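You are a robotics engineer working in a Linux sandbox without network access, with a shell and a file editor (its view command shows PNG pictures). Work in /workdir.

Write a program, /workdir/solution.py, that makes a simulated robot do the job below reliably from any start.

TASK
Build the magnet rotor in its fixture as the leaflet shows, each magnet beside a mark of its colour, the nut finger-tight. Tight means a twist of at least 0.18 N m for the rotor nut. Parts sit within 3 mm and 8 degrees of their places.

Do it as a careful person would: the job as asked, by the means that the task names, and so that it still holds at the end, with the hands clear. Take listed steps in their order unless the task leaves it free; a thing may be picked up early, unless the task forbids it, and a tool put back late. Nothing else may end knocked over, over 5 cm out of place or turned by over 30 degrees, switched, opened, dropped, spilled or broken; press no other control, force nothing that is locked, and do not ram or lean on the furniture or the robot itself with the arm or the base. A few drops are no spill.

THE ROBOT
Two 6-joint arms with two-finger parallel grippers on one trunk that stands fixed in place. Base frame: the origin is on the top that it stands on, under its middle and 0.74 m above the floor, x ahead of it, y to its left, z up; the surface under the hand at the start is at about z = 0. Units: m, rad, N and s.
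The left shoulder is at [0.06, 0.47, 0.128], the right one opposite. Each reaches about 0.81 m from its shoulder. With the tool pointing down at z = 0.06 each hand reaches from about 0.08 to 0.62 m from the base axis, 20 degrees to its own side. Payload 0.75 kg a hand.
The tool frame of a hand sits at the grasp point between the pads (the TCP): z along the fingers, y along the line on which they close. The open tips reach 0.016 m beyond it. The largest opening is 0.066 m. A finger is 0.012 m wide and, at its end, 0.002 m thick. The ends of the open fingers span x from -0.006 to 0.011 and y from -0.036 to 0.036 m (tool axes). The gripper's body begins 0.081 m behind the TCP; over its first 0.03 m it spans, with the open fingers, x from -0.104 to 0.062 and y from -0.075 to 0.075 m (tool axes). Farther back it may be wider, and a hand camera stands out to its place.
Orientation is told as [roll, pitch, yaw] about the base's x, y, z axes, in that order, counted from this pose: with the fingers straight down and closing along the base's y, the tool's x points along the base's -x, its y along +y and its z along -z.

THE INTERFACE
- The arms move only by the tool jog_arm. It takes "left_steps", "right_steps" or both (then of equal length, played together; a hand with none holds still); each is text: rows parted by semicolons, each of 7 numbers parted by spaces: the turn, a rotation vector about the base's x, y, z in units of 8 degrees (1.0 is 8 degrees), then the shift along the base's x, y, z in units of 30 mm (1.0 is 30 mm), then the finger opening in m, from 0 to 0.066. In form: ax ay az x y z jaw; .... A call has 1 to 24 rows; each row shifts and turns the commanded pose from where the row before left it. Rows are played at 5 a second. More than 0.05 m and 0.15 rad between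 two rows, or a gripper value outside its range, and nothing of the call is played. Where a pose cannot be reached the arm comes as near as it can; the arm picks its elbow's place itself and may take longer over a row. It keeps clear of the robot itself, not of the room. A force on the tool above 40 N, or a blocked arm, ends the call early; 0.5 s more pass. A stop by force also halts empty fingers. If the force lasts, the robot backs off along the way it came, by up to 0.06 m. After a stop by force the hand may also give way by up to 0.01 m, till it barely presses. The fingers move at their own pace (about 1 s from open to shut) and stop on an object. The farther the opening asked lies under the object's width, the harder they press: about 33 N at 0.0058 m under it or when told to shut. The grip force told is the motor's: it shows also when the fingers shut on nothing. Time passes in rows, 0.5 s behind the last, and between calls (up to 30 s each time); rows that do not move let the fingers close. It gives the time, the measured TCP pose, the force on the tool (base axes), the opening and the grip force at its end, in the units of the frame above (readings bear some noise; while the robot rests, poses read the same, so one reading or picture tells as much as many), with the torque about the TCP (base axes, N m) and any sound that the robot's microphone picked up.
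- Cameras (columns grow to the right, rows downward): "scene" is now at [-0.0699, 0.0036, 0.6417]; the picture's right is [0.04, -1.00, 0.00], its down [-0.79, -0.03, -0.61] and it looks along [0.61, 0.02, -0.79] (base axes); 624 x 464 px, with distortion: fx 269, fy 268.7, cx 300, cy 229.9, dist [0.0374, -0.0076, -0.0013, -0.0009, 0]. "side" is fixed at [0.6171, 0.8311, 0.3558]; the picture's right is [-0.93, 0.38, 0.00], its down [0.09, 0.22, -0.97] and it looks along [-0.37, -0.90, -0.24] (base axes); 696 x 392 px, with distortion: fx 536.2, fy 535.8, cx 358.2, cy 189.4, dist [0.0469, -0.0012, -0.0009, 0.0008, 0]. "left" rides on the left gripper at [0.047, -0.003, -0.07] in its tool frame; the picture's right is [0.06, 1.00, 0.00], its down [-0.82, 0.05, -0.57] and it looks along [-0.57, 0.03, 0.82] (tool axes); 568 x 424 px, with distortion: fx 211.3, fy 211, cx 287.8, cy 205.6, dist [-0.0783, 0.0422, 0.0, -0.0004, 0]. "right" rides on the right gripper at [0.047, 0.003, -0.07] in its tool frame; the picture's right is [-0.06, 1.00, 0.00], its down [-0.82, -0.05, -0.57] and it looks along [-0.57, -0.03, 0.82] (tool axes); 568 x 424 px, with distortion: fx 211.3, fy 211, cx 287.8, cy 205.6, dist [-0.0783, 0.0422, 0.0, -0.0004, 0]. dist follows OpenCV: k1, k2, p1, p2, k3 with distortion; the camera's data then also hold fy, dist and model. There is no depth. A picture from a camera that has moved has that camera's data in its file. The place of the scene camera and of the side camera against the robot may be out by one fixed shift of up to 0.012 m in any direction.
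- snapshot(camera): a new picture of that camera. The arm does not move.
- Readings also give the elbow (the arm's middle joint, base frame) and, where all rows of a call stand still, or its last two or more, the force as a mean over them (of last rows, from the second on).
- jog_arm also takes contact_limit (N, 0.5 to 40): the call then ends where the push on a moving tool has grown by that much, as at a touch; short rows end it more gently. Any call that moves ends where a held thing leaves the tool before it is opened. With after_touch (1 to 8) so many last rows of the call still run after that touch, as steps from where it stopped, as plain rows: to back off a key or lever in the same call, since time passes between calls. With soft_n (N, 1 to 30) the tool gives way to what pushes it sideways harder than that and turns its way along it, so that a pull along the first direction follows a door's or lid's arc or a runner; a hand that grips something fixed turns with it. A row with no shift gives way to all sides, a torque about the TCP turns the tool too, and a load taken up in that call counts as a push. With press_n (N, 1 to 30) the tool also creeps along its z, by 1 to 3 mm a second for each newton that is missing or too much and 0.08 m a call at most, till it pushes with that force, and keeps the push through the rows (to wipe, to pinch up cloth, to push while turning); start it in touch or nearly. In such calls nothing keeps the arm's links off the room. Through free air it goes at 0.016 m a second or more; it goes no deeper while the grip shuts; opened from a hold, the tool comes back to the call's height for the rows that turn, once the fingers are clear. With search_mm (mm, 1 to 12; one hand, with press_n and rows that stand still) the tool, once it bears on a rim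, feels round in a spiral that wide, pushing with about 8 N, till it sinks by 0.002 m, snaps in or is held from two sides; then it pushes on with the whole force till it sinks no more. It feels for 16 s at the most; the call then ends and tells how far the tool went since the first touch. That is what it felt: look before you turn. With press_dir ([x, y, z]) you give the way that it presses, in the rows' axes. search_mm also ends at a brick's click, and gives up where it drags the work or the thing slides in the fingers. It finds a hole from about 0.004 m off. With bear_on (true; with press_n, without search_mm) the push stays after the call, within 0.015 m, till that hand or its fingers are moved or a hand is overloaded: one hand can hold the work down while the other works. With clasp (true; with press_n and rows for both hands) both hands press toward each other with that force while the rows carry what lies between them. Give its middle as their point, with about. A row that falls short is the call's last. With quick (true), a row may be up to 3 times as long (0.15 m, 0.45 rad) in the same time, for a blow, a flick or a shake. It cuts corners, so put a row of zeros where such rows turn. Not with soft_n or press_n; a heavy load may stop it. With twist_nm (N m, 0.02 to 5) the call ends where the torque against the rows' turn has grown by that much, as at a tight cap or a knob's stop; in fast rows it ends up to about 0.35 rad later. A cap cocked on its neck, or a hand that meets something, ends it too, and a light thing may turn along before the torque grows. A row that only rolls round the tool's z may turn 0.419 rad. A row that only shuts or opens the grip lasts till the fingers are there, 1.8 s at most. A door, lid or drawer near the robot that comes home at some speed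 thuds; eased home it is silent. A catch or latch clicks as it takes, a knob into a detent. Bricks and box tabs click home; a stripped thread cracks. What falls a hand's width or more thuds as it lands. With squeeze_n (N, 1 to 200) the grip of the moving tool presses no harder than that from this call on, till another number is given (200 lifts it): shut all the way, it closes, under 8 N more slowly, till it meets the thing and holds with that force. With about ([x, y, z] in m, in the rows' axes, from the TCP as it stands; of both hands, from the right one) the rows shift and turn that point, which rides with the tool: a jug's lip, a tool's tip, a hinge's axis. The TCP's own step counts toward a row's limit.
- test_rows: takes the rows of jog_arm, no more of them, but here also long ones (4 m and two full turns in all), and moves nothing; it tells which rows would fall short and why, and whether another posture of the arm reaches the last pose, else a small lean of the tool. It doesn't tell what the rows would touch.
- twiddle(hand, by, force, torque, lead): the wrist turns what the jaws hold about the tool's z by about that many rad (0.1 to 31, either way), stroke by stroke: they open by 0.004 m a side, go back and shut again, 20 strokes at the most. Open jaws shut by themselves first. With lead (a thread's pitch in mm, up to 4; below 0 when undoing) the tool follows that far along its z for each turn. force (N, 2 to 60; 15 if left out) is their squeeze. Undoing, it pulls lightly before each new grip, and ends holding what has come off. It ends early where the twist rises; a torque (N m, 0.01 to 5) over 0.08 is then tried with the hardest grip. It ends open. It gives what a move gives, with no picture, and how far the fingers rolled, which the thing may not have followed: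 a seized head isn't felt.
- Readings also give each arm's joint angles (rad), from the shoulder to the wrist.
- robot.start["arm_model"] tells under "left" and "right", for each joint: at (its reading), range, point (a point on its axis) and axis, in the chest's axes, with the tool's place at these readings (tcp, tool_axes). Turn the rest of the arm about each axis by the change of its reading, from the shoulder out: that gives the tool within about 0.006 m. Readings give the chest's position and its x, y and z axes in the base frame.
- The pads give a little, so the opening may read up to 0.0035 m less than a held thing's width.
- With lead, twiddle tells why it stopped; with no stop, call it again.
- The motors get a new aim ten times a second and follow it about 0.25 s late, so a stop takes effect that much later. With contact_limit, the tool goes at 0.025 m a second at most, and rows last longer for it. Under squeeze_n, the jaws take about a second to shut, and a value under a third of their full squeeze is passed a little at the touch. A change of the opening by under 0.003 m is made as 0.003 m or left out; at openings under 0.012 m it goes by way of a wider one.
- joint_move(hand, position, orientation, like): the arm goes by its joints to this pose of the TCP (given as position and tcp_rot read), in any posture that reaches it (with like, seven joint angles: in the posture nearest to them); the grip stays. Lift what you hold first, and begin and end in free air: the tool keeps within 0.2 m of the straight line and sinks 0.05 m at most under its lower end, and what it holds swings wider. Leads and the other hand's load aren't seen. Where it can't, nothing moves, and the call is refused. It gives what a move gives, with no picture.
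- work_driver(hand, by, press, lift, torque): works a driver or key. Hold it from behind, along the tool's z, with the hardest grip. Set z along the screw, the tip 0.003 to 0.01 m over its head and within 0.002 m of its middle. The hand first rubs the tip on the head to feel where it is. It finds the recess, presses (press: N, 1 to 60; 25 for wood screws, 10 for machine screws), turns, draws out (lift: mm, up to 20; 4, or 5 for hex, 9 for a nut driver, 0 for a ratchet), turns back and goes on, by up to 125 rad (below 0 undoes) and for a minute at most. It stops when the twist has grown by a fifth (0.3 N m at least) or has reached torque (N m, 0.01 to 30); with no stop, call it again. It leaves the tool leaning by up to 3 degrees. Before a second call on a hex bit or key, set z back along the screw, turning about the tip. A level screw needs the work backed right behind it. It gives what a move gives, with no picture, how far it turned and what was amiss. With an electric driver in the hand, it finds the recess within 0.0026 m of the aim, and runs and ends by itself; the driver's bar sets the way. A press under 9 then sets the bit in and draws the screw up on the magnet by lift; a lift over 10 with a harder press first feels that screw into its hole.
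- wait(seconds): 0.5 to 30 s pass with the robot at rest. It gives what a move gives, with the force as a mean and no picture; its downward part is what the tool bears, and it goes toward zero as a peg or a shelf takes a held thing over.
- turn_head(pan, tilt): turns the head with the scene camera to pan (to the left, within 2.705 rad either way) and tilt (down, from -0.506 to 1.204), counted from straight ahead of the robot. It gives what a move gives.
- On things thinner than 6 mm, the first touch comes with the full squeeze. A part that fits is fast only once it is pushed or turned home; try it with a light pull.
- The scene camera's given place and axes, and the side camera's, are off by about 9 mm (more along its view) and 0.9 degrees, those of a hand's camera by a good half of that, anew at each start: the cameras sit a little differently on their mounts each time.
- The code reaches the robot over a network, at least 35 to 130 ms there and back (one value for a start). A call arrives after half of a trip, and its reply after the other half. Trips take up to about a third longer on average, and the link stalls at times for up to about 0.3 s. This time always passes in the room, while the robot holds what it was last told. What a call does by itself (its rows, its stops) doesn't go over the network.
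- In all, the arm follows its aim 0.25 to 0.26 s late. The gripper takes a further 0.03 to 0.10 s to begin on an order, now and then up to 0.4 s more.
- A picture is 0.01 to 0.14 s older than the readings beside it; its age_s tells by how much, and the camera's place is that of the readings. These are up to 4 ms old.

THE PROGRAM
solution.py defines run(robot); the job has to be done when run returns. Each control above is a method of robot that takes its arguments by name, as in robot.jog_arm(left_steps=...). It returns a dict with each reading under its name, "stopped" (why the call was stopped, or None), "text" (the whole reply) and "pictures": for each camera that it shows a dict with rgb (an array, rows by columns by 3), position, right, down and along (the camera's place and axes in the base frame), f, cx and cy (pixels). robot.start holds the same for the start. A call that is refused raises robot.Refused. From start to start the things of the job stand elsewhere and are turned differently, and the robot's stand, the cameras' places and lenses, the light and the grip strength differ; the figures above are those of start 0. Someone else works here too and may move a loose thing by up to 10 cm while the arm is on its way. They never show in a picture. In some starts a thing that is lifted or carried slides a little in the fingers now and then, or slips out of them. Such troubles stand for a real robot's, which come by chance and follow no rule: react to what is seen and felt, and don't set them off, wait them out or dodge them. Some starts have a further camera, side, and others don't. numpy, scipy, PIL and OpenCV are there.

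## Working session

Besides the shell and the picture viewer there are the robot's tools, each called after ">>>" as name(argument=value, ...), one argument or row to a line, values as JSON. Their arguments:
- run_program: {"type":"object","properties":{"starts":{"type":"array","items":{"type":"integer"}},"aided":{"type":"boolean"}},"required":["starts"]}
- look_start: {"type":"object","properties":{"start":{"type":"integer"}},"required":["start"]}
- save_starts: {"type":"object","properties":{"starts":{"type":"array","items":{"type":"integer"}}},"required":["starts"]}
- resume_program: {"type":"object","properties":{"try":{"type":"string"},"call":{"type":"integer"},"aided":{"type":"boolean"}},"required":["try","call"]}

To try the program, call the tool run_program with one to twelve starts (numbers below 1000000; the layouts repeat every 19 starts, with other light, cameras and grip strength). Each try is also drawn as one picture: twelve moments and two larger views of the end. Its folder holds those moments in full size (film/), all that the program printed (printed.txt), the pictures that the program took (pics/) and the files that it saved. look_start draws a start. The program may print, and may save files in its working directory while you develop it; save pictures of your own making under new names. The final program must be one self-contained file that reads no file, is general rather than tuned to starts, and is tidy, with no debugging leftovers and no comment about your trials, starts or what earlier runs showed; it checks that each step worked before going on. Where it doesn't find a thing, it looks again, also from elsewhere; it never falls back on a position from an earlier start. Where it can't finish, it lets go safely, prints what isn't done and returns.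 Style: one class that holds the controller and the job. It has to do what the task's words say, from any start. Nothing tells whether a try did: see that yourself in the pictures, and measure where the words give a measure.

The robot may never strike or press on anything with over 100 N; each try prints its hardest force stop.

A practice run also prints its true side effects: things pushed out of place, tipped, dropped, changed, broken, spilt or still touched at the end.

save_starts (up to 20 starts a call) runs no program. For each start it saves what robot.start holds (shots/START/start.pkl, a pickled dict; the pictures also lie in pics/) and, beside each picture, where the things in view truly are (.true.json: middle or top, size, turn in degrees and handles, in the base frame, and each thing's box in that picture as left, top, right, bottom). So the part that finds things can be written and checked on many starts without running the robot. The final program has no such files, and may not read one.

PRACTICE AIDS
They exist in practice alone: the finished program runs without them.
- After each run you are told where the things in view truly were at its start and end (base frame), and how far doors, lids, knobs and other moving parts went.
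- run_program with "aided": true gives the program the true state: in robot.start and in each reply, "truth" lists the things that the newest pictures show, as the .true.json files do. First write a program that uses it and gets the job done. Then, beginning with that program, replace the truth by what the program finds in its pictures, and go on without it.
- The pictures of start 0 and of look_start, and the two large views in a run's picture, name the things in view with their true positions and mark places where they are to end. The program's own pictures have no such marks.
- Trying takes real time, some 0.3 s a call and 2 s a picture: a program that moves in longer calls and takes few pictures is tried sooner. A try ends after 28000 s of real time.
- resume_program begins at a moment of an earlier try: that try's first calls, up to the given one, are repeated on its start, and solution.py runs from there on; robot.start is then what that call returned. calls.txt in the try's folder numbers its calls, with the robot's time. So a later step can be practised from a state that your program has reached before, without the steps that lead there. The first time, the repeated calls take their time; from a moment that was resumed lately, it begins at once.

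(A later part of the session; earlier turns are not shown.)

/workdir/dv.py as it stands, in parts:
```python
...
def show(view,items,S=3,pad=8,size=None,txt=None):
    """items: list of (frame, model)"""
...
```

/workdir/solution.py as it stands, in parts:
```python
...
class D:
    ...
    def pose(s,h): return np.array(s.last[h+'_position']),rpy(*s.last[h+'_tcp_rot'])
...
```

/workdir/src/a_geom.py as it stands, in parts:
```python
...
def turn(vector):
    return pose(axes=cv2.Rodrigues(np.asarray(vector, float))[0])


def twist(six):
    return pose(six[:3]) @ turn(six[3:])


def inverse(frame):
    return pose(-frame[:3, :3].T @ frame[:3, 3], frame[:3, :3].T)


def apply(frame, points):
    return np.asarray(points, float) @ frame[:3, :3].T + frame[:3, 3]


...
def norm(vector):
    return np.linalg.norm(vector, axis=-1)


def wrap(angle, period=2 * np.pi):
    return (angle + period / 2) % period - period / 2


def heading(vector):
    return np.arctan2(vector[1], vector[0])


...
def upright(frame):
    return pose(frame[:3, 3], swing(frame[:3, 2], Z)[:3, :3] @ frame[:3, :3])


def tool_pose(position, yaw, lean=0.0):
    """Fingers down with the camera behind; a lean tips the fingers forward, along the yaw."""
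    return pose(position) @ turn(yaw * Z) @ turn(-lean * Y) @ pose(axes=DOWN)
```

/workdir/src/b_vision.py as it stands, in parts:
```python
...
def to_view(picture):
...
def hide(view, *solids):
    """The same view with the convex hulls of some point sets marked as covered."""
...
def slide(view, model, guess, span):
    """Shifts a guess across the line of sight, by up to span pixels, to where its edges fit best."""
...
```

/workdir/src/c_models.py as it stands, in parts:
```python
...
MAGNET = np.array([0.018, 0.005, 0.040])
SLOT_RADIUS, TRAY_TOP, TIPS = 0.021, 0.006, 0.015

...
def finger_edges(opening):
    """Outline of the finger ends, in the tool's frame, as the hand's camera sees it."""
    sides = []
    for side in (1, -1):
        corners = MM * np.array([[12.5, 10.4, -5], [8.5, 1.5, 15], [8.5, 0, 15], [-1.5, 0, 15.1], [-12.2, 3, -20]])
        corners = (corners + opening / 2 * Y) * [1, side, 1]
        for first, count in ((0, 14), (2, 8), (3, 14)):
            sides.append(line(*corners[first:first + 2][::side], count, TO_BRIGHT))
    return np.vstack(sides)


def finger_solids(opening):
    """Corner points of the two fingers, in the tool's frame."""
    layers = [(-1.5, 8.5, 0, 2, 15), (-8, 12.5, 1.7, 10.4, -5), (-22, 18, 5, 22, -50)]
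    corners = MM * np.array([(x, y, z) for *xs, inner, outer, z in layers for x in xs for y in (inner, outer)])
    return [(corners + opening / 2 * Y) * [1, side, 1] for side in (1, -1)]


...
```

```bash
cd /workdir && python - <<'E'
s=open('src/c_models.py').read()
s=s.replace("[[12.5, 10.4, -5], [8.5, 1.5, 15], [8.5, 0, 15], [-1.5, 0, 15.1], [-12.2, 3, -20]])","[[12.8, 10.4, -5], [8.75, 1.5, 15.6], [8.75, -0.2, 15.6],\n                                 [-1.3, -0.2, 15.7], [-14.4, 3.5, -20]])")
s=s.replace("0.021, 0.006, 0.015","0.021, 0.006, 0.0157").replace("(-1.5, 8.5, 0, 2, 15)","(-1.3, 8.8, 0, 2, 15.7)")
open('src/c_models.py','w').write(s)
E
cat > src/d_arm.py <<'E'
# ---------------------------------------------------------------- arm kinematics

REAL_JOINTS = [0, 1, 3, 4, 5, 6]
LEAST_ELBOW = 0.42


def to_chain(model, chest):
    axes = np.array(model["axis"])[REAL_JOINTS]
    return SimpleNamespace(axes=axes / norm(axes)[:, None], points=np.array(model["point"])[REAL_JOINTS] + chest,
                           zero=np.array(model["at"])[REAL_JOINTS], limits=np.array(model["range"])[REAL_JOINTS],
                           tool=pose(np.add(model["tcp"], chest),
                                     Rotation.from_matrix(np.transpose(model["tool_axes"])).as_matrix()))


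def forward(chain, joints):
    """The tool's pose, and how it shifts and turns with each joint."""
    frame, axes, points = np.eye(4), [], []
    for axis, point, angle in zip(chain.axes, chain.points, joints - chain.zero):
        axes.append(frame[:3, :3] @ axis)
        points.append(apply(frame, point))
        frame = frame @ pose(point) @ turn(angle * axis) @ pose(-point)
    frame = frame @ chain.tool
    return frame, np.c_[np.cross(axes, frame[:3, 3] - points), axes].T


def solve(chain, goal, seed=None):
    """Joint angles for a pose of the tool, or None where there are none."""
    if seed is None:
        waist = -heading(goal[:3, 3] - chain.points[1])
        seed = [waist, 0.4, 1.3, 0.0, 1.2, wrap(heading(goal[:3, 1]) - np.pi / 2 + waist)]
    joints = np.array(seed, float)
    for _ in range(30):
        frame, slopes = forward(chain, joints)
        miss = gap(frame, goal)
        if np.abs(miss).max() < 2e-6:
            return joints
        step = np.linalg.solve(slopes.T @ slopes + 1e-7 * np.eye(6), slopes.T @ miss)
        joints += step * min(1.0, 0.4 / np.abs(step).max())
    return None


def within_reach(chain, goal):
    joints = solve(chain, goal)
    return (joints is not None and joints[2] > LEAST_ELBOW
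            and np.abs(joints - chain.limits.mean(1)).__lt__(np.ptp(chain.limits, axis=1) / 2 - 0.1).all())


class Trouble(Exception):
    """A step did not work out."""


# ---------------------------------------------------------------- controller and job

class RotorBuilder:
    """Drives the two arms by sight and builds the rotor with them."""

    def __init__(self, robot):
        self.robot = robot
        self.arms = [self.new_arm(side) for side in ("right", "left")]
        self.note(robot.start)
        for arm in self.arms:
            arm.aim = arm.joints.copy()

    def new_arm(self, side):
        """errors: offsets of the six joints, the camera's mounting error, and the fixture's x, y and yaw.
        lag: for each joint, how far it rests from its aim (sag) and how far it trails it (friction)."""
        start = self.robot.start
        friction = np.array([0.003, 0.012, 0.018, 0.004, 0.004, 0.003])
        doubt = np.r_[np.array([1, 1.5, 1.5, 2, 2, 2]) * DEG, [0.0004] * 3, [0.5 * DEG] * 3, 0.02, 0.02, 2 * DEG]
        return SimpleNamespace(side=side, chain=to_chain(start["arm_model"][side], start["chest position"]),
                               joints=np.array(start[side + "_joint angles"])[REAL_JOINTS], jaw=0.066,
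                               lag=np.c_[np.zeros(6), friction], lag_doubt=np.eye(2) * friction[:, None, None] ** 2,
                               errors=np.zeros(15), doubt=np.diag(doubt ** 2), mount=np.eye(4))

    # ------------------------------------------------------------ moving

    def note(self, reply):
        self.stopped = reply["stopped"]
        for arm in self.arms:
            axes = Rotation.from_euler("xyz", reply[arm.side + "_tcp_rot"]).as_matrix() @ DOWN
            arm.read = pose(reply[arm.side + "_position"], axes)
            told = np.array(reply[arm.side + "_joint angles"])[REAL_JOINTS]
            joints = solve(arm.chain, arm.read, told)
            arm.joints = told if joints is None else joints
            arm.width = reply[arm.side + "_width"]
        return reply

    def tool(self, arm):
        """Where the tool truly is, as far as its camera has shown."""
        return forward(arm.chain, arm.joints + arm.errors[:6])[0]

    def play(self, arm, aims, **options):
        """Takes the commanded pose through a list of joint aims."""
        rows, last = [], forward(arm.chain, arm.aim)[0]
        for aim in aims:
            following = forward(arm.chain, aim)[0]
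            step, last = gap(last, following), following
            count = int(max(norm(step[:3]) / 0.046, norm(step[3:]) / 0.145)) + 1
            units = np.r_[step[3:] / (8 * DEG), step[:3] / 0.03] / count
            rows += [" ".join(f"{value:.4f}" for value in (*units, arm.jaw))] * count
        arm.aim = aims[-1]
        for first in range(0, len(rows), 24):
            self.note(self.robot.jog_arm(**{arm.side + "_steps": ";".join(rows[first:first + 24])}, **options))
            if self.stopped:
                self.lose_track(arm)
                break

    def lose_track(self, arm):
        """After a stop or a call that moves by itself, the commanded pose is no longer known."""
        arm.aim = arm.joints + arm.lag[:, 0]
        arm.lag_doubt[:, 0, 0] += arm.lag[:, 1] ** 2

    def glide(self, arm, *goals, pace=0.03, free=True):
        """Moves along straight lines, leading each joint by its friction and easing off at the end."""
        track = [arm.joints + arm.errors[:6]]
        for goal in goals:
            first, last = track[-1], solve(arm.chain, goal)
            if last is None:
                raise Trouble(f"the {arm.side} arm cannot reach {np.round(goal[:3, 3], 3)}")
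            origin = forward(arm.chain, first)[0][:3, 3]
            count = int(max(norm(goal[:3, 3] - origin) / pace, np.abs(last - first).max() / 0.13)) + 1
            for share in np.arange(1, count + 1) / count:
                seed = first + share * (last - first)
                frame = pose(origin + share * (goal[:3, 3] - origin), forward(arm.chain, seed)[0][:3, :3])
                joints = solve(arm.chain, frame, seed)
                track.append(seed if joints is None else joints)
        track = np.array(track) - arm.errors[:6]
        travel = np.abs(np.diff(track, axis=0)).sum(0)
        ways = np.sign(np.diff(track, axis=0)) * (travel > 0.0007)
        sag, friction = arm.lag.T
        aims = [track[0] + sag + 0.8 * ways[0] * friction, *(track[1:] + sag + ways * friction)]
        self.play(arm, aims + [aims[-1]] * 2 + [track[-1] + sag])
        arm.lag_doubt += np.diag([(0.02 * norm(travel[1:3])) ** 2 + 2e-7, 1e-7])
        arm.doubt[:6, :6] += np.eye(6) * (0.004 * norm(travel[:3])) ** 2
        if free and not self.stopped:
            self.learn_lag(arm, track[0], track[-1], ways[-1])

    def learn_lag(self, arm, start, goal, ways):
        for joint, way in enumerate(ways):
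            miss, went = goal[joint] - arm.joints[joint], arm.joints[joint] - start[joint]
            if not way and abs(went) < 0.001:
                continue
            doubt, weights = arm.lag_doubt[joint], np.array([1.0, way or np.sign(went)])
            gain = doubt @ weights / (weights @ doubt @ weights + 3e-7)
            if abs(went) < 0.0005:
                arm.lag[joint] += gain * (miss + way * (0.0005 + 0.5 * np.sqrt(weights @ doubt @ weights)))
            else:
                arm.lag[joint] += gain * (miss - (weights[1] - way) * arm.lag[joint, 1])
                doubt -= np.outer(gain, weights @ doubt)
            arm.lag[joint, 1] = np.clip(arm.lag[joint, 1], 0.0005, 0.05)

    def settle(self, arm, goal, across=0.0004, height=0.001, tries=7, pace=0.015):
        """Glides to a goal until the tool rests within the given distances of it."""
        for _ in range(tries):
            miss = gap(self.tool(arm), goal)
            if norm(miss[:2]) < across and abs(miss[2]) < height and norm(miss[3:]) < 15 * across:
                return True
            self.glide(arm, goal, pace=pace)
            if self.stopped:
                break
        return False

    def grip(self, arm, opening, **options):
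        arm.jaw = opening
        self.play(arm, [arm.aim] * 3, **options)

    # ------------------------------------------------------------ seeing

    def calibrate_camera(self, arm):
        """Finds how the hand's camera sits on its mount from where the open fingers show."""
        view = to_view(self.robot.snapshot(camera=arm.side)["pictures"][arm.side])
        sight = arm.read[:3, 3] - view.pose[:3, 3]

        def model(eye):
            return finger_edges(arm.width)

        guesses = [slide(view, model, pose(share * sight) @ arm.read, 32) for share in (-0.12, -0.06, 0, 0.06, 0.12)]
        seen, quality = max((fit(view, model, guess, [0.01] * 3 + [0.008] * 3, (5, 3, 2, 1.5)) for guess in guesses),
                            key=lambda result: result[1])
        arm.mount = inverse(seen) @ arm.read
        return quality > 0.7

    def camera_pose(self, arm, told):
        return self.tool(arm) @ twist(arm.errors[6:12]) @ arm.mount @ inverse(arm.read) @ told

    def look(self, arm):
        """A picture from the hand, with the camera's true place and the fingers marked as covering."""
        view = to_view(self.robot.snapshot(camera=arm.side)["pictures"][arm.side])
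        view.told = view.pose
        view.pose = self.camera_pose(arm, view.told)
        return hide(view, *(apply(self.tool(arm), finger) for finger in finger_solids(arm.width)))

    def learn_errors(self, arm, view, seen, level=0.0, doubts=(0.0005, 0.2 * DEG), landmark=False):
        """Corrects the arm's errors by a thing that is known to stand upright at a given level.

        The fixture is a landmark as well. Returns the thing's pose after the correction."""
        tool, slopes = forward(arm.chain, arm.joints + arm.errors[:6])
        slopes = np.c_[slopes, np.kron(np.eye(2), tool[:3, :3]), -np.eye(6)[:, [0, 1, 5]]]
        slopes[:3, :12] += np.cross(slopes[3:, :12].T, seen[:3, 3] - tool[:3, 3]).T
        rows = list(range(6)) if landmark else [2, 3, 4]
        expected = self.fixture_pose(arm) if landmark else upright(pose(seen[:3, 3] * [1, 1, 0], seen[:3, :3]))
        miss, slopes = gap(seen, pose(level * Z) @ expected)[rows], slopes[rows]
        spread = slopes @ arm.doubt @ slopes.T + np.diag(np.repeat(doubts, 3)[rows] ** 2)
        gain = arm.doubt @ slopes.T @ np.linalg.inv(spread)
        arm.errors += gain @ miss
        arm.doubt -= gain @ slopes @ arm.doubt
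        before, view.pose = view.pose, self.camera_pose(arm, view.told)
        return view.pose @ inverse(before) @ seen

    def fixture_pose(self, arm):
        return pose([*arm.errors[12:14], 0.0]) @ turn(arm.errors[14] * Z)

E
cat > build.py <<'E'
import glob,sys
# usage: build.py [devfile]  -> solution.py
s=''.join(open(f).read() for f in sorted(glob.glob('/workdir/src/[a-z]_*.py')))
if len(sys.argv)>1: s+='\n\n'+open('/workdir/devhook.py').read()+'\n'+open(sys.argv[1]).read()
open('/workdir/solution.py','w').write(s.rstrip()+'\n')
E
cat > devhook.py <<'E'
import pickle,time
np.set_printoptions(suppress=True,linewidth=200)
def fmt(M): v=gap(np.eye(4),M); return f'{np.round(v[:3]*1e3,1)} {np.round(v[3:]/DEG,1)}'
LOG=open('log.txt','w')
def P(*a): print(*a,file=LOG,flush=True)
E
cat > d1.py <<'E'
def run(robot):
    b=RotorBuilder(robot); rng=np.random.default_rng(0)
    T=[t for t in robot.start['truth'] if t['name']=='blue magnet']; c=np.mean([t['centre'] for t in T],0)*[1,1,0]+[.009,.21,0]
    for arm in b.arms:
        b.glide(arm,tool_pose([.25,.4*(1 if arm.side=='left' else -1),.25],0)); P(arm.side,b.calibrate_camera(arm),fmt(arm.mount)); arm.errors[12:14]=c[:2]
    for arm in b.arms:
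        def sight():
            v=b.look(arm); g=b.fixture_pose(arm)
            if arm.doubt[12,12]>1e-4 and not arm.errors[:6].any(): g=slide(v,fixture_edges,g,50); g,q=fit(v,fixture_edges,g,[.02]*3+[.06]*3,(10,7,5))
            g,q=fit(v,fixture_edges,g,[.01]*3+[.05]*3); P(' sight',round(q,2),fmt(inverse(b.fixture_pose(arm))@g)); g=b.learn_errors(arm,v,g,landmark=True)
            P('   after',fmt(g),np.round(arm.errors[:6]/DEG,2),np.round(arm.errors[6:9]*1e3,2),np.round(arm.errors[9:12]/DEG,2))
        def go(G,**k):
            for i in range(8):
                q0=arm.joints.copy(); qg=solve(arm.chain,G)-arm.errors[:6]
                b.glide(arm,G,**k); m=gap(b.tool(arm),G)
                P('  ',i,'miss',np.round(m[:3]*1e3,1),'want',np.round((qg-q0)*1e3,1),'err',np.round((qg-arm.joints)*1e3,1),'b',np.round(arm.lag[:,0]*1e3,1),'h',np.round(arm.lag[:,1]*1e3,1),b.stopped or '')
                if norm(m[:2])<.0004 and abs(m[2])<.001: break
        b.glide(arm,tool_pose(c+[0,0,.16],0)); sight()
        for z,yaw in ((.13,0),(.13,.6),(.09,-.5)):
            F=b.fixture_pose(arm); G=F@tool_pose([0,0,z],yaw); P('goal',z,yaw); go(G); sight()
            for d in ([0,0,-.005],[.001,0,0],[0,.001,0],[-.002,-.002,0],[0,0,-.005],[0,0,.004],[0,0,-.006]):
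                G=pose(d)@G; P('step',d); go(G,pace=.004)
            sight()
        b.glide(arm,pose([0,0,.07])@b.tool(arm),tool_pose([.25,.4*(1 if arm.side=='left' else -1),.25],0))
E
python build.py d1.py
```

```text
(no output)
```

>>> run_program(
  starts=[7],
  aided=true,
)

```text
start 7: the program ran to its end; ended at 421 s after 258 calls; force stops 0; side effects: none; picture: runs/007_start7/film.png
truly, at the start (base frame, m): collared shaft middle [0.25, 0.407, 0.06], turned 19.0 degrees; rotor core middle [0.36, 0.188, 0.02], turned -138.0 degrees; red magnet middle [0.149, -0.116, 0.026], turned -90.0 degrees; blue magnet middle [0.201, -0.116, 0.026], turned -90.0 degrees; red magnet middle [0.149, -0.16, 0.026], turned -90.0 degrees; blue magnet middle [0.201, -0.16, 0.026], turned -90.0 degrees; red magnet middle [0.149, -0.204, 0.026], turned -90.0 degrees; blue magnet middle [0.201, -0.204, 0.026], turned -90.0 degrees; balance ring middle [0.336, -0.066, 0.005], turned 119.0 degrees; rotor nut middle [0.266, -0.226, 0.006], turned 118.0 degrees; leaflet middle [0.565, 0.099, 0.133], turned -93.0 degrees
truly, at the end (base frame, m): collared shaft middle [0.25, 0.407, 0.06], turned 19.0 degrees; rotor core middle [0.36, 0.188, 0.02], turned -138.0 degrees; red magnet middle [0.149, -0.116, 0.026], turned -90.0 degrees; blue magnet middle [0.201, -0.116, 0.026], turned -90.0 degrees; red magnet middle [0.149, -0.16, 0.026], turned -90.0 degrees; blue magnet middle [0.201, -0.16, 0.026], turned -90.0 degrees; red magnet middle [0.149, -0.204, 0.026], turned -90.0 degrees; blue magnet middle [0.201, -0.204, 0.026], turned -90.0 degrees; balance ring middle [0.336, -0.066, 0.005], turned 119.0 degrees; rotor nut middle [0.266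, -0.226, 0.006], turned 118.0 degrees
```

```bash
cd /workdir; cut -c1-210 runs/007_start7/log.txt | head -135
```

```text
right True [ 0.8 -1.  -2.2] [-0.2 -0.1  0.2]
left True [-0.7  2.3  1.3] [-0.   0.  -0.4]
 sight 0.97 [8.2 5.8 2.1] [-0.2 -3.7 -0.6]
   after [199.3  56.6   0.7] [ 0.  -0.  -0.2] [-0.31  0.02  0.18  3.43  0.52 -0.19] [-0. -0. -0.] [-0.04  0.22 -0.01]
goal 0.13 0
   0 miss [0.8 3.4 9.1] want [ 13.9  -7.   90.1 -48.2 -92.4  21.1] err [ -1.5  -3.8 -23.6   4.7   4.4  -2.9] b [ -5.1  -0.9 -18.4   9.7   9.   -1.4] h [ 2.6 11.1  7.1  4.1  2.7  2.6] 
   1 miss [-0.9  0.5  4.9] want [ -1.5  -3.8 -23.6   4.7   4.4  -2.9] err [  2.9  -2.9 -11.   -2.9   8.7   0.1] b [ -3.6  -2.4 -24.    8.3  13.3  -1.3] h [ 1.1 11.7 11.9  2.7  6.4  2.6] 
   2 miss [-0.7 -0.2  0. ] want [  2.9  -2.9 -11.   -2.9   8.7   0.1] err [ 1.2 -2.8  5.   0.1 -2.8 -2.5] b [ -3.1  -4.1 -21.8   8.3  12.1  -3.6] h [ 1.5 12.4 10.6  2.7  5.8  0.8] 
   3 miss [-0.3  0.1  3.1] want [ 1.2 -2.8  5.   0.1 -2.8 -2.5] err [ 1.2 -1.8 -7.1 -1.4  6.1  1.7] b [ -2.2  -5.  -25.1   6.5  15.   -2.8] h [ 2.  12.8  8.1  1.3  3.5  0.5] 
   4 miss [0.8 0.7 1.1] want [ 1.2 -1.8 -7.1 -1.4  6.1  1.7] err [-0.7 -0.3 -3.1 -0.9 -1.3  0.1] b [ -2.6  -5.1 -26.5   6.1  14.4  -2.8] h [ 1.8 12.9  9.   1.6  3.1  0.5] 
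   5 miss [ 0.2 -0.5 -0.7] want [-0.7 -0.3 -3.1 -0.9 -1.3  0.1] err [-0.6 -4.2 10.   0.3 -7.   1.9] b [ -3.4 -13.5 -22.4   6.2  11.4  -1.7] h [2.5 5.  6.7 1.6 5.3 0.5] 
   6 miss [ 0.3 -0.1 -1.1] want [-0.6 -4.2 10.   0.3 -7.   1.9] err [-0.6 -1.9  7.   0.3 -6.4  1.8] b [ -3.4 -14.3 -19.2   6.2   8.6  -0.5] h [2.5 5.6 9.  1.6 6.7 1.3] 
   7 miss [ 0.4  0.1 -1.2] want [-0.6 -1.9  7.   0.3 -6.4  1.8] err [-0.7 -1.2  6.1  0.3 -6.2  1.7] b [ -3.4 -14.8 -16.6   6.2   5.5   0.9] h [ 2.5  5.9 10.4  1.6  8.1  2.1] 
 sight 0.98 [0.4 0.2 0.2] [ 0.  -0.1  0.1]
   after [198.7  56.8   0.1] [ 0.  -0.  -0.1] [-0.24 -0.06  0.36  3.49  0.43 -0.21] [-0.01 -0.   -0.  ] [-0.02  0.21 -0.01]
step [0, 0, -0.005]
   0 miss [-0.5 -0.4  0.3] want [ -1.9  -1.3  22.6  -0.6 -22.6   1.9] err [ 0.8  2.5 -5.4 -0.2  7.7 -2.7] b [ -2.9 -13.5 -19.4   6.2   9.9  -0.7] h [2.2 5.5 9.5 1.6 6.6 1.4] 
   1 miss [ 0.7  0.3 -0.4] want [ 0.8  2.5 -5.4 -0.2  7.7 -2.7] err [-1.5  1.5 -1.2  1.3 -1.2 -0.8] b [ -3.6 -12.8 -20.    8.    9.4  -1.1] h [ 1.6  6.  10.   0.9  6.1  1.7] 
   2 miss [-0. -1. -3.] want [-1.5  1.5 -1.2  1.3 -1.2 -0.8] err [-0.1  2.3  5.9 -0.9 -0.5 -1. ] b [ -3.7 -11.8 -17.6   7.5   9.2  -1.8] h [1.6 6.5 8.5 0.5 6.3 2.1] 
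   3 miss [0.8 1.2 1. ] want [-0.1  2.3  5.9 -0.9 -0.5 -1. ] err [-0.5  2.9 -8.7 -0.9  1.3 -0.2] b [ -3.7 -10.7 -21.5   6.7  12.3  -1.9] h [1.6 7.2 5.6 1.1 4.6 2.2] 
   4 miss [ 0.2 -0.  -1.9] want [-0.5  2.9 -8.7 -0.9  1.3 -0.2] err [-0.4  3.   1.1  0.3 -1.1 -1.5] b [ -3.7  -9.  -21.1   6.8  11.8  -3.6] h [1.6 7.9 5.3 1.  4.2 0.9] 
   5 miss [-0.1  0.8 -0.3] want [-0.4  3.   1.1  0.3 -1.1 -1.5] err [ 0.1  1.9 -2.3  1.5 -1.5 -1.3] b [ -3.7  -8.1 -22.1   7.9  10.7  -4.6] h [1.6 8.4 4.6 0.5 4.9 1.6] 
   6 miss [-0.3 -0.5 -1.2] want [ 0.1  1.9 -2.3  1.5 -1.5 -1.3] err [ 0.2  3.3 -1.9  0.5  4.7 -1.1] b [ -3.7  -6.6 -23.3   8.1  13.   -5.6] h [1.6 9.  5.5 0.7 3.5 2.2] 
   7 miss [ 0.5  0.2 -2.9] want [ 0.2  3.3 -1.9  0.5  4.7 -1.1] err [ 0.6  3.4  3.4 -3.7 -4.6  4.5] b [ -3.7  -4.8 -21.7   6.4  10.9  -3.3] h [1.6 9.9 4.4 0.5 1.9 0.8] 
step [0.001, 0, 0]
   0 miss [-0.8  0.9 -1.4] want [-1.2  4.9  0.7 -3.7 -3.4  2.7] err [ 1.3  4.9 -4.2  1.7  0.8  2.1] b [ -2.9  -2.  -25.6   7.1  11.3  -2.3] h [ 1.3 11.3  1.5  0.5  1.7  1.6] 
   1 miss [ 0.1 -0.5 -3.8] want [ 1.3  4.9 -4.2  1.7  0.8  2.1] err [-0.1  3.4  6.5 -0.5 -3.9  1.2] b [ -3.   -0.1 -22.7   6.9   9.6  -1.9] h [ 1.2 12.2  0.5  0.5  0.5  1.8] 
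   2 miss [-0.5 -0.5 -2.5] want [-0.1  3.4  6.5 -0.5 -3.9  1.2] err [-0.2  3.3  2.3  2.4  1.2  1. ] b [ -3.    1.8 -21.7   8.2  10.1  -1.1] h [ 1.2 13.   1.2  0.5  0.5  2.2] 
   3 miss [0.2 0.1 1. ] want [-0.2  3.3  2.3  2.4  1.2  1. ] err [-0.7  0.  -3.3  1.2  2.5 -0.1] b [ -3.    1.8 -23.1   8.7  11.2  -1.2] h [ 1.2 13.   0.5  0.9  1.2  2.2] 
step [0, 0.001, 0]
   0 miss [ 0.5  0.7 -0.1] want [ -0.2   5.7 -13.7   1.2   7.2   0.3] err [ 0.6  4.7 -8.3 -3.1  3.8  1.3] b [ -3.    4.  -27.    7.3  12.9  -1.2] h [ 1.2 13.9  3.1  0.5  2.   2.2] 
   1 miss [ 0.4 -0.3  2.2] want [ 0.6  4.7 -8.3 -3.1  3.8  1.3] err [ 0.4 -4.3  0.5 -3.4  0.8  0.1] b [ -3.    2.1 -26.8   5.2  13.3  -1.1] h [ 1.2 13.1  3.   1.9  2.2  2.2] 
   2 miss [-0.5 -0.   0.5] want [ 0.4 -4.3  0.5 -3.4  0.8  0.1] err [ 0.  -5.2  8.   2.  -6.5  0.3] b [ -3.   -0.5 -22.2   6.2  10.5  -1.1] h [ 1.2 15.4  0.7  1.3  0.9  2.2] 
   3 miss [-0.4 -1.3  1.1] want [ 0.  -5.2  8.   2.  -6.5  0.3] err [ 0.6 -4.9  5.  -1.7  2.4  0.5] b [ -3.   -2.9 -19.8   5.4  11.6  -1.1] h [ 1.2 16.9  2.5  0.7  0.5  2.2] 
   4 miss [-0.2  0.1  2.8] want [ 0.6 -4.9  5.  -1.7  2.4  0.5] err [-0.2 -2.4 -5.   1.7  4.6  0.4] b [ -3.   -4.  -21.9   6.2  13.6  -1.1] h [ 1.2 17.5  1.3  0.5  1.9  2.2] 
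   5 miss [-0.5 -0.2 -0.2] want [-0.2 -2.4 -5.   1.7  4.6  0.4] err [ 0.2 -3.1  6.4  1.3 -4.   1.5] b [ -3.   -5.4 -19.    7.2  12.    0.9] h [ 1.2 18.2  0.5  1.2  1.   0.8] 
   6 miss [-0. -0.  0.] want [ 0.2 -3.1  6.4  1.3 -4.   1.5] err [ 0.5  0.5 -1.1 -1.2  1.3  1.4] b [ -3.   -5.1 -19.5   6.6  12.6   2.1] h [ 1.2 18.1  0.5  0.8  0.5  1.8] 
step [-0.002, -0.002, 0]
   0 miss [-0.6  0.9 -3.6] want [  3.1 -13.7  24.8  -1.2 -10.4   4. ] err [ 1.4  6.5  0.3  0.2 -3.8  2.1] b [ -2.   -1.3 -19.3   6.7  10.4   3.2] h [ 1.6 17.2  0.5  0.7  1.2  2.5] 
   1 miss [-0.6 -0.1  2.2] want [ 1.4  6.5  0.3  0.2 -3.8  2.1] err [ 0.8  0.1 -7.4  0.8  8.2 -1.3] b [ -1.7  -1.3 -23.    6.7  14.2   2.7] h [ 1.8 17.2  0.5  0.7  0.5  2.2] 
   2 miss [ 0.2 -0.4  1.9] want [ 0.8  0.1 -7.4  0.8  8.2 -1.3] err [-0.8 -0.3 -5.6  0.8  6.9 -0.8] b [ -2.   -1.3 -25.7   7.7  17.5   2.3] h [ 1.6 17.2  2.5  1.3  3.   2.5] 
   3 miss [0.8 0.5 1.6] want [-0.8 -0.3 -5.6  0.8  6.9 -0.8] err [-0.3  1.  -7.3 -2.4  3.3 -0.4] b [ -2.9   7.6 -28.7   6.4  18.9   1.8] h [ 2.4 11.6  4.3  0.6  3.8  2.8] 
   4 miss [-0.  -0.3  1.9] want [-0.3  1.  -7.3 -2.4  3.3 -0.4] err [-0.3 -8.4  8.8  0.6 -6.7  0. ] b [ -2.9   3.8 -25.    6.6  16.    1.8] h [2.4 8.8 2.4 0.5 2.4 2.8] 
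   5 miss [0.6 0.5 3.7] want [-0.3 -8.4  8.8  0.6 -6.7  0. ] err [-0.5 -6.6 -0.5 -0.7 -2.6 -0.7] b [ -2.9   0.8 -25.2   6.1  14.8   1.8] h [ 2.4 10.7  2.3  0.5  3.3  2.8] 
   6 miss [-0.1 -0.1  4. ] want [-0.5 -6.6 -0.5 -0.7 -2.6 -0.7] err [-0.  -7.  -0.9  0.5  1.6 -0.2] b [ -2.9  -2.5 -25.2   6.6  15.4   1.8] h [ 2.4 12.5  2.3  0.5  2.9  2.8] 
   7 miss [-0.1  0.8  2.1] want [-0.  -7.  -0.9  0.5  1.6 -0.2] err [ 0.1 -5.8  3.7  1.3 -7.1 -0.7] b [ -2.9  -5.4 -23.4   6.6  12.2   1.8] h [ 2.4 13.9  1.1  0.5  0.6  2.8] 
step [0, 0, -0.005]
   0 miss [-0.5 -0.8 -1.9] want [  0.1  -6.7  22.    1.3 -24.5  -0.7] err [ 0.   1.9  2.9  1.4  1.5 -0.4] b [ -2.9  -4.4 -21.9   8.   13.    1.8] h [ 2.4 13.6  2.   1.2  0.5  2.8] 
   1 miss [ 0.7 -0.2 -1.6] want [ 0.   1.9  2.9  1.4  1.5 -0.4] err [-0.3  2.3  1.1 -2.7 -1.2 -0.9] b [ -2.9  -2.7 -21.4   6.4  12.4   1.8] h [ 2.4 14.9  2.3  0.5  0.5  2.8] 
   2 miss [ 0.2  0.8 -1.5] want [-0.3  2.3  1.1 -2.7 -1.2 -0.9] err [ 0.2  1.9  1.5 -0.5 -5.7 -0.4] b [ -2.9  -1.2 -20.5   6.2  10.    1.5] h [ 2.4 16.   2.7  0.7  2.2  2.9] 
   3 miss [ 0.1  0.4 -0.5] want [ 0.2  1.9  1.5 -0.5 -5.7 -0.4] err [ 0.3  0.8  0.1 -0.7 -2.3 -0.4] b [ -2.9  -0.8 -20.4   6.2   9.    1.5] h [ 2.4 16.3  2.8  0.7  2.7  2.9] 
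   4 miss [-0.2 -0.6  0.6] want [ 0.3  0.8  0.1 -0.7 -2.3 -0.4] err [ 0.  -0.  -1.9  0.2  4.8 -0.8] b [ -2.9  -0.8 -22.4   6.3  11.    1.5] h [ 2.4 16.3  1.8  0.6  1.7  2.9] 
   5 miss [-0.1 -0.1  0.2] want [ 0.  -0.  -1.9  0.2  4.8 -0.8] err [ 0.5 -1.   1.  -1.  -0.5 -0.3] b [ -2.9  -7.8 -21.9   5.6  10.8   1.4] h [ 2.4 12.6  1.4  0.5  1.6  3. ] 
step [0, 0, 0.004]
   0 miss [-0.2  0.5  2.2] want [  0.5  -0.3 -13.6  -1.   13.4  -0.2] err [ 0.1  0.8 -8.7  1.5  6.  -0.3] b [ -2.9  -1.3 -25.8   6.3  13.5   1.4] h [2.4 7.4 3.4 0.5 2.9 3. ] 
   1 miss [-0.1 -0.1 -0.4] want [ 0.1  0.8 -8.7  1.5  6.  -0.3] err [-0.1  0.4  0.7  0.8 -0.1  0.1] b [ -2.9  -0.7 -25.5   6.6  13.4   1.4] h [2.4 7.8 3.3 0.7 2.9 3. ] 
step [0, 0, -0.006]
   0 miss [-0.6 -1.6 -2.3] want [ -0.1  -0.5  22.4   0.8 -20.9   0.1] err [ 0.  -0.4  8.3  0.9  0.3 -0.7] b [ -2.9  -0.7 -21.2   7.6  13.5   1.4] h [2.4 7.8 6.  1.1 2.8 3. ] 
   1 miss [-0.1 -0.1  0. ] want [ 0.  -0.4  8.3  0.9  0.3 -0.7] err [ 0.5 -1.   1.6 -1.  -1.1 -0.6] b [ -2.9  -0.7 -20.5   7.1  11.8   1.4] h [2.4 7.8 6.3 0.9 1.6 3. ] 
 sight 0.98 [ 0.2 -0.2  0.1] [-0.   0.1 -0. ]
   after [199.1  56.7   0. ] [-0.   0.1 -0.2] [-0.26 -0.01  0.27  3.44  0.45 -0.18] [-0.01 -0.   -0.  ] [-0.03  0.21 -0.01]
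goal 0.13 0.6
   0 miss [ 1.6  0.  -1.5] want [   0.     9.   -56.6   -0.4   47.8 -602.9] err [ 0.4  6.4 -6.6 -8.6  4.  -0.9] b [ -2.9   4.  -25.2  -0.3  14.8   0.7] h [2.4 9.  7.6 0.5 2.  3.1] 
   1 miss [-0.4 -0.1  0.7] want [ 0.4  6.4 -6.6 -8.6  4.  -0.9] err [ 1.7 -5.1  6.9 -3.1 -5.4  0.9] b [ -0.2   1.5 -21.8  -1.9  12.    1.1] h [1.1 8.1 6.4 1.6 1.2 3. ] 
 sight 0.95 [ 0.7 -0.3  0. ] [-0.3 -0.2 -0. ]
   after [198.5  56.4   0. ] [-0.1 -0.  -0.2] [-0.29 -0.02  0.28  3.73  0.68 -0.18] [-0.02  0.08 -0.  ] [-0.2  -0.12 -0.01]
step [0, 0, -0.005]
   0 miss [-0.  -0.1  0.1] want [  2.2  -6.7  26.6  -8.1 -27.4   0.8] err [  2.3  -6.6  11.5  -6.2 -10.2   2. ] b [  1.9  -2.8 -15.5  -5.4   6.5   2.2] h [ 2.9 11.1 10.   2.7  4.5  3.9] 
step [0.001, 0, 0]
   0 miss [-0.8  0.8  4.2] want [ 0.5 -5.1  8.8 -6.2 -8.9  0.3] err [ 0.7 -3.8 -6.9  3.1  4.  -0.3] b [  1.9  -4.9 -18.6  -3.9   8.3   2.2] h [ 2.9 12.4  8.5  2.2  3.6  3.9] 
   1 miss [-0.  -0.5  0.6] want [ 0.7 -3.8 -6.9  3.1  4.  -0.3] err [ 0.   2.6 -6.9 -0.5  8.6 -0.9] b [  1.9  -3.7 -22.3  -4.2  12.3   2.2] h [ 2.9 11.8 11.3  2.   6.6  3.9] 
   2 miss [-0.4 -0.8 -2.2] want [ 0.   2.6 -6.9 -0.5  8.6 -0.9] err [ 0.3 -2.6 11.8  0.3 -6.5  7.3] b [  1.9  -4.9 -16.4  -4.2   9.5   6.1] h [ 2.9 10.9  7.2  2.   5.   1.5] 
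   3 miss [-0.2  0.9  3. ] want [ 0.3 -2.6 11.8  0.3 -6.5  7.3] err [ -0.2   2.2 -14.    2.8   9.2  -1.4] b [  1.9  -3.9 -22.9  -1.7  13.8   5.4] h [ 2.9 10.2  2.7  0.6  2.1  1. ] 
   4 miss [-0.   0.4 -3.5] want [ -0.2   2.2 -14.    2.8   9.2  -1.4] err [  0.3   1.2   9.3  -0.1 -10.6  -1.5] b [  1.9  -3.3 -18.5  -1.8   8.9   4.2] h [ 2.9 10.6  0.5  0.6  0.5  1.7] 
   5 miss [0.5 0.1 0. ] want [  0.3   1.2   9.3  -0.1 -10.6  -1.5] err [-0.2  1.5 -2.8 -1.6  1.3 -0.8] b [  1.9  -2.3 -19.8  -2.7   9.5   3.8] h [ 2.9 11.1  0.5  0.5  0.5  2. ] 
   6 miss [-0.  -0.8 -2. ] want [-0.2  1.5 -2.8 -1.6  1.3 -0.8] err [ 0.2  2.4  2.2 -1.3  1.7 -2.2] b [  1.9  -1.1 -18.8  -3.8  10.6   2.8] h [ 2.9 11.7  0.5  1.3  1.3  2.5] 
   7 miss [ 0.4  0.7 -0.3] want [ 0.2  2.4  2.2 -1.3  1.7 -2.2] err [-0.1  0.6 -0.1 -0.6 -4.  -0.5] b [  1.9  -0.9 -18.9  -4.1   8.7   2.6] h [ 2.9 11.8  0.5  1.5  0.5  2.6] 
step [0, 0.001, 0]
   0 miss [-0.1  0.5  0.3] want [  0.4   6.3 -10.5  -0.6   0.7  -0. ] err [-0.2  2.2 -4.9  2.   2.1 -2.6] b [  1.9   0.1 -21.1  -2.5   9.6   0.1] h [ 2.9 12.2  1.9  0.7  0.9  0.6] 
   1 miss [ 0.5 -0.1  0.3] want [-0.2  2.2 -4.9  2.   2.1 -2.6] err [-0.2  0.6 -2.2 -1.6  1.7  2.4] b [  1.9   0.4 -22.1  -3.3  10.7   1.2] h [ 2.9 12.4  2.4  0.5  1.5  0.5] 
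   2 miss [ 0.4 -0.1 -0.5] want [-0.2  0.6 -2.2 -1.6  1.7  2.4] err [-0.1  0.4  1.  -1.7 -1.   4.8] b [  1.9   0.4 -21.7  -4.4  10.2   3.2] h [ 2.9 12.4  2.2  1.3  1.2  2. ] 
step [-0.002, -0.002, 0]
   0 miss [-0.2 -0.6  7.3] want [  2.6 -13.9  26.9  -1.7 -12.7   7.4] err [  0.5 -10.   -6.2  -1.2   9.4   5.7] b [  2.3  -5.1 -25.1  -5.7  15.4   6.6] h [ 3.1 15.9  0.5  1.8  0.5  2.9] 
   1 miss [-0.5 -0.2 -0.4] want [  0.5 -10.   -6.2  -1.2   9.4   5.7] err [  1.1  -6.4  12.9  -0.6 -10.1   0.6] b [  2.3  -8.  -19.   -6.1  10.6   6.9] h [ 3.1 17.3  0.5  2.   0.5  3. ] 
   2 miss [ 0.8 -0.4  0.2] want [  1.1  -6.4  12.9  -0.6 -10.1   0.6] err [-2.8 -0.3 -0.2  3.4  1.  -3.8] b [  0.8  -8.1 -19.1  -3.4  11.1   3.5] h [ 2.5 17.4  0.5  1.   0.5  1.8] 
   3 miss [-0.   0.2  0.2] want [-2.8 -0.3 -0.2  3.4  1.  -3.8] err [ 1.2 -1.1  1.3 -2.9 -2.  -1.8] b [  1.3  -8.1 -18.3  -4.8  10.2   2.7] h [ 1.9 17.4  0.5  0.5  0.5  2.5] 
step [0, 0, -0.005]
   0 miss [-0.  -0.2 -1.4] want [  1.2  -2.   19.6  -2.9 -19.4  -1.8] err [-0.6  6.  -6.2  1.5  6.7  0.1] b [  1.   -4.8 -21.4  -4.1  13.5   2.7] h [ 1.7 16.1  0.5  0.5  0.5  2.5] 
   1 miss [0.2 0.5 0.9] want [-0.6  6.  -6.2  1.5  6.7  0.1] err [-0.6 -1.4 -0.6  1.5 -2.1  0.2] b [  1.   -5.5 -21.6  -2.9  12.5   2.7] h [ 1.7 15.6  0.7  1.3  0.5  2.5] 
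   2 miss [ 0.6 -0.2  0.1] want [-0.6 -1.4 -0.6  1.5 -2.1  0.2] err [-0.5 -0.2  0.  -1.6  0.1  0.4] b [  1.   -5.6 -21.6  -3.7  12.6   2.7] h [ 1.7 15.6  0.7  0.8  0.5  2.5] 
   3 miss [ 0.2 -0.1  0.1] want [-0.5 -0.2  0.  -1.6  0.1  0.4] err [-0.3  1.4 -3.1 -0.3  3.   0.5] b [  1.    1.2 -23.4  -3.9  14.    2.7] h [ 1.7 11.6  0.5  0.9  0.5  2.5] 
step [0, 0, 0.004]
   0 miss [0.1 0.6 0.9] want [ -0.3   2.1 -17.7  -0.3  16.9   0.5] err [ 0.1 -2.9  2.1  0.2 -4.9  1. ] b [  1.   -0.2 -22.4  -3.9  11.6   2.7] h [ 1.7 10.7  0.5  0.9  0.5  2.5] 
   1 miss [-0.4 -0.9  0.2] want [ 0.1 -2.9  2.1  0.2 -4.9  1. ] err [-0.4 -6.2 10.7  2.  -4.9  2.7] b [  1.   -2.9 -17.7  -2.4   9.    4.3] h [ 1.7 12.6  3.8  0.5  2.3  3.4] 
   2 miss [0.2 0.3 1.3] want [-0.4 -6.2 10.7  2.  -4.9  2.7] err [-0.3 -4.2  3.3  0.2 -4.6  1.6] b [  1.   -4.8 -16.2  -2.3   6.1   5.1] h [ 1.7 13.5  4.5  0.6  4.   3.7] 
   3 miss [ 0.3 -1.1  3.2] want [-0.3 -4.2  3.3  0.2 -4.6  1.6] err [ 0.1 -3.9 -3.5 -3.   8.4 -3.6] b [  1.   -6.8 -17.7  -3.8  10.6   3.5] h [ 1.7 14.5  3.8  0.5  1.4  3. ] 
   4 miss [ 0.1 -0.4 -3.3] want [ 0.1 -3.9 -3.5 -3.   8.4 -3.6] err [-0.3  6.   0.3 -0.   1.6  1.7] b [  1.   -3.8 -17.6  -3.8  11.4   4.3] h [ 1.7 13.1  3.7  0.5  2.   2.3] 
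   5 miss [ 0.7  0.9 -1.9] want [-0.3  6.   0.3 -0.   1.6  1.7] err [-0.5  4.1 -1.2 -0.7 -4.1 -5.5] b [  1.   -1.9 -19.7  -3.8   9.7   2. ] h [ 1.7 14.6  2.2  0.5  1.   0.6] 
   6 miss [-0.  -0.4 -0.2] want [-0.5  4.1 -1.2 -0.7 -4.1 -5.5] err [-0.8  0.3  0.3  1.8  1.7  1. ] b [  1.   -1.8 -19.6  -3.   10.5   2.4] h [ 1.7 14.7  2.2  0.5  0.5  0.5] 
   7 miss [-0. -0.  1.] want [-0.8  0.3  0.3  1.8  1.7  1. ] err [-0.1  1.1 -5.4  0.4  5.2  1.3] b [  0.9  -1.8 -22.9  -2.7  12.7   3.4] h [ 1.8 14.7  0.5  0.7  2.1  1.2] 
step [0, 0, -0.006]
   0 miss [-0.3 -0.9 -2.9] want [ -0.1   0.2  16.2   0.4 -15.6   1.3] err [-0.2 -0.5 10.8  0.8 -5.7  3.8] b [  0.9  -1.8 -17.8  -2.7  10.    5.3] h [ 1.8 14.7  2.7  0.7  3.6  2.3] 
   1 miss [ 0.2 -0.4  2. ] want [-0.2 -0.5 10.8  0.8 -5.7  3.8] err [-0.2  0.4 -7.5 -1.   8.9 -5.2] b [  0.9  -1.8 -21.2  -3.3  13.9   3. ] h [ 1.8 14.7  1.3  0.5  1.8  1.2] 
   2 miss [1.  0.4 2.3] want [-0.2  0.4 -7.5 -1.   8.9 -5.2] err [-0.8 -0.5 -6.8 -2.   3.2 -5.7] b [  0.9  -1.8 -24.4  -4.2  15.4  -0.2] h [ 1.8 14.7  3.7  1.2  2.9  3.6] 
   3 miss [0.8 1.  0.1] want [-0.8 -0.5 -6.8 -2.   3.2 -5.7] err [-0.4  2.1 -4.2 -1.4 -2.   4. ] b [ -0.    8.  -26.2  -4.8  14.6   1.8] h [2.2 9.4 4.7 1.6 2.4 2.2] 
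   4 miss [ 0.6  0.5 -0.4] want [-0.4  2.1 -4.2 -1.4 -2.   4. ] err [-0.3  0.3  0.7 -1.4 -4.  -0.7] b [ -0.    8.1 -25.9  -5.8  12.8   1.5] h [2.2 9.5 4.5 2.  3.7 2. ] 
   5 miss [-0.7  0.5  0.8] want [-0.3  0.3  0.7 -1.4 -4.  -0.7] err [ 0.   2.2 -6.7  4.   4.8  0.1] b [ -0.   13.1 -29.   -3.8  14.7   1.5] h [2.2 5.8 2.1 1.1 2.6 2. ] 
   6 miss [0.5 0.3 0.8] want [ 0.   2.2 -6.7  4.   4.8  0.1] err [-0.2 -0.7 -1.4 -1.4 -0.8  0.2] b [ -0.   12.8 -29.6  -4.5  14.3   1.5] h [2.2 5.6 2.5 0.5 2.3 2. ] 
   7 miss [ 0.2 -0.7 -0.7] want [-0.2 -0.7 -1.4 -1.4 -0.8  0.2] err [-0.3 -2.9  7.4 -0.9 -4.  -1.6] b [ -0.    9.4 -26.6  -4.9  12.6  -0.4] h [2.2 3.6 0.8 0.8 3.5 1. ] 
 sight 0.96 [ 0.5 -0.1 -0.4] [-0.1  0.1 -0. ]
   after [198.4  56.4  -0.2] [-0.1  0.1 -0.2] [-0.27 -0.03  0.27  3.77  0.69 -0.16] [-0.03  0.14 -0.  ] [-0.21 -0.18 -0.01]
goal 0.09 -0.5
   0 miss [-1.7 -1.  -1.7] want [  -0.4    4.3   88.2   -1.4  -92.7 1098.8] err [ -2.4  -6.8  17.9  13.7 -11.5  -2.1] b [ -3.2   3.5 -11.8   7.1   2.5  -2.2] h [1.  3.3 2.7 0.5 4.1 0.9] 
   1 miss [-0.4  0.3  5.1] want [ -2.4  -6.8  17.9  13.7 -11.5  -2.1] err [-2.6 -5.7 -6.9  9.7  8.1 -2.9] b [ -5.4   0.4 -15.8  12.4   7.3  -3.7] h [2.8 5.1 1.9 3.4 3.2 2. ] 
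   2 miss [0.3 1.8 6.1] want [-2.6 -5.7 -6.9  9.7  8.1 -2.9] err [-0.8 -6.2 -9.4  3.3  2.4 -0.9] b [ -5.8  -2.7 -20.4  13.9   8.5  -4.1] h [3.2 6.7 5.3 4.2 4.1 2.2] 
   3 miss [0.1 0.2 2.8] want [-0.8 -6.2 -9.4  3.3  2.4 -0.9] err [ 0.  -5.8  1.1 -0.1 -1.2  1.9] b [ -5.8  -6.3 -19.9  13.8   8.   -3.3] h [3.2 8.3 5.  4.1 3.8 1.8] 
   4 miss [0.1 0.3 2.4] want [ 0.  -5.8  1.1 -0.1 -1.2  1.9] err [ 0.1 -5.2  1.3 -0.1 -2.   2. ] b [ -5.8  -9.1 -18.8  13.8   7.1  -1.8] h [3.2 9.6 5.8 4.1 4.5 2.9] 
   5 miss [ 0.6 -0.2  1.4] want [ 0.1 -5.2  1.3 -0.1 -2.   2. ] err [-0.4 -2.4 -0.4 -2.   1.1 -4.3] b [ -5.8 -10.2 -19.   10.8   7.5  -3.9] h [ 3.2 10.1  5.7  2.7  4.2  1.4] 
   6 miss [-0.5 -0.2 -0.6] want [-0.4 -2.4 -0.4 -2.   1.1 -4.3] err [-0.6  0.7  0.8  4.1  0.6 -2.6] b [ -5.8  -9.9 -16.2  12.7   8.2  -5.1] h [ 3.2 10.   3.5  1.1  4.8  2.3] 
   7 miss [0.4 0.9 0.4] want [-0.6  0.7  0.8  4.1  0.6 -2.6] err [-0.6  2.4 -5.9  0.9  1.1 -2.7] b [ -5.8  -4.7 -18.7  13.1   8.2  -6.5] h [3.2 7.4 1.7 1.4 4.8 3.1] 
 sight 1.0 [-0.2 -0.6 -0.3] [ 0.1  0.3 -0.1]
   after [198.5  56.1  -0.2] [ 0.1  0.2 -0.2] [-0.27  0.17 -0.11  3.65  1.   -0.17] [0.07 0.08 0.01] [-0.37 -0.18 -0.01]
step [0, 0, -0.005]
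   0 miss [-0.1  0.1 -1.4] want [ -0.6   1.   14.    3.  -19.5  -2.6] err [-0.1  0.3  4.2  0.8 -5.1  2.4] b [ -5.8  -4.6 -16.8  13.4   5.4  -5.3] h [3.2 7.6 2.6 1.6 6.  2.5] 
   1 miss [ 0.   0.4 -1.6] want [-0.1  0.3  4.2  0.8 -5.1  2.4] err [-0.1  1.   3.6  0.5 -6.2  2.5] b [ -5.8  -4.6 -15.2  14.    2.7  -3.7] h [3.2 7.6 3.3 1.8 7.3 3.8] 
   2 miss [-0.3 -1.1 -1.2] want [-0.1  1.   3.6  0.5 -6.2  2.5] err [-0.1 -0.9  5.7  0.2 -0.5 -4.6] b [ -5.8  -5.  -12.8  14.    2.5  -5.9] h [3.2 7.3 4.5 1.8 7.4 2.2] 
   3 miss [ 0.5  0.4 -0.3] want [-0.1 -0.9  5.7  0.2 -0.5 -4.6] err [-1.1  1.8 -2.3  0.9 -0.4 -1.9] b [ -5.8  -4.2 -13.8  14.    2.5  -6.8] h [3.2 6.6 4.  1.8 7.4 2.8] 
   4 miss [-0.5 -0.3 -0.6] want [-1.1  1.8 -2.3  0.9 -0.4 -1.9] err [ 0.7  1.6 -0.9 -0.1  2.9 -1. ] b [ -5.4  -3.1 -14.2  14.    7.6  -7.2] h [3.  7.4 4.4 1.8 5.  3.1] 
   5 miss [ 1.9  1.  -0.4] want [ 0.7  1.6 -0.9 -0.1  2.9 -1. ] err [-3.2  1.9 -1.9  0.5 -5.5  3.1] b [ -6.9  -1.7 -15.   14.    4.9  -5.9] h [1.6 8.3 4.9 1.8 2.6 2.4] 
   6 miss [-0.4  0.9 -0.4] want [-3.2  1.9 -1.9  0.5 -5.5  3.1] err [ 1.4  0.6  0.4 -0.9 -4.3  1.8] b [ -6.3  -1.4 -14.8  12.6   3.1  -5.1] h [1.1 8.5 4.8 1.2 3.9 3. ] 
   7 miss [-0.9 -0.2  0.5] want [ 1.4  0.6  0.4 -0.9 -4.3  1.8] err [ 0.8  0.8 -3.1  1.8  5.6  0.8] b [ -6.   -1.4 -18.4  13.5   5.3  -4.8] h [1.4 8.5 1.9 0.5 2.6 3.2] 
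step [0.001, 0, 0]
   0 miss [ 0.2  0.7 -0.8] want [-1.   2.  -5.4  1.8  6.6 -1. ] err [-0.2  1.3  0.4  0.3 -4.3  0.2] b [ -6.1  -0.8 -18.2  13.7   3.4  -4.7] h [1.4 8.9 1.8 0.6 1.2 3.2] 
   1 miss [-0.5 -1.2 -1.7] want [-0.2  1.3  0.4  0.3 -4.3  0.2] err [0.1 0.8 4.1 0.5 1.8 1.6] b [ -6.1  -0.1 -15.9  13.7   4.2  -2.8] h [1.4 9.2 0.5 0.6 0.6 2. ] 
   2 miss [0.3 0.4 0.5] want [0.1 0.8 4.1 0.5 1.8 1.6] err [-0.8  1.  -3.4  0.9  1.4 -6.6] b [ -6.1   0.9 -17.4  13.7   5.2  -5.7] h [1.4 9.7 0.5 0.6 1.3 0.5] 
```

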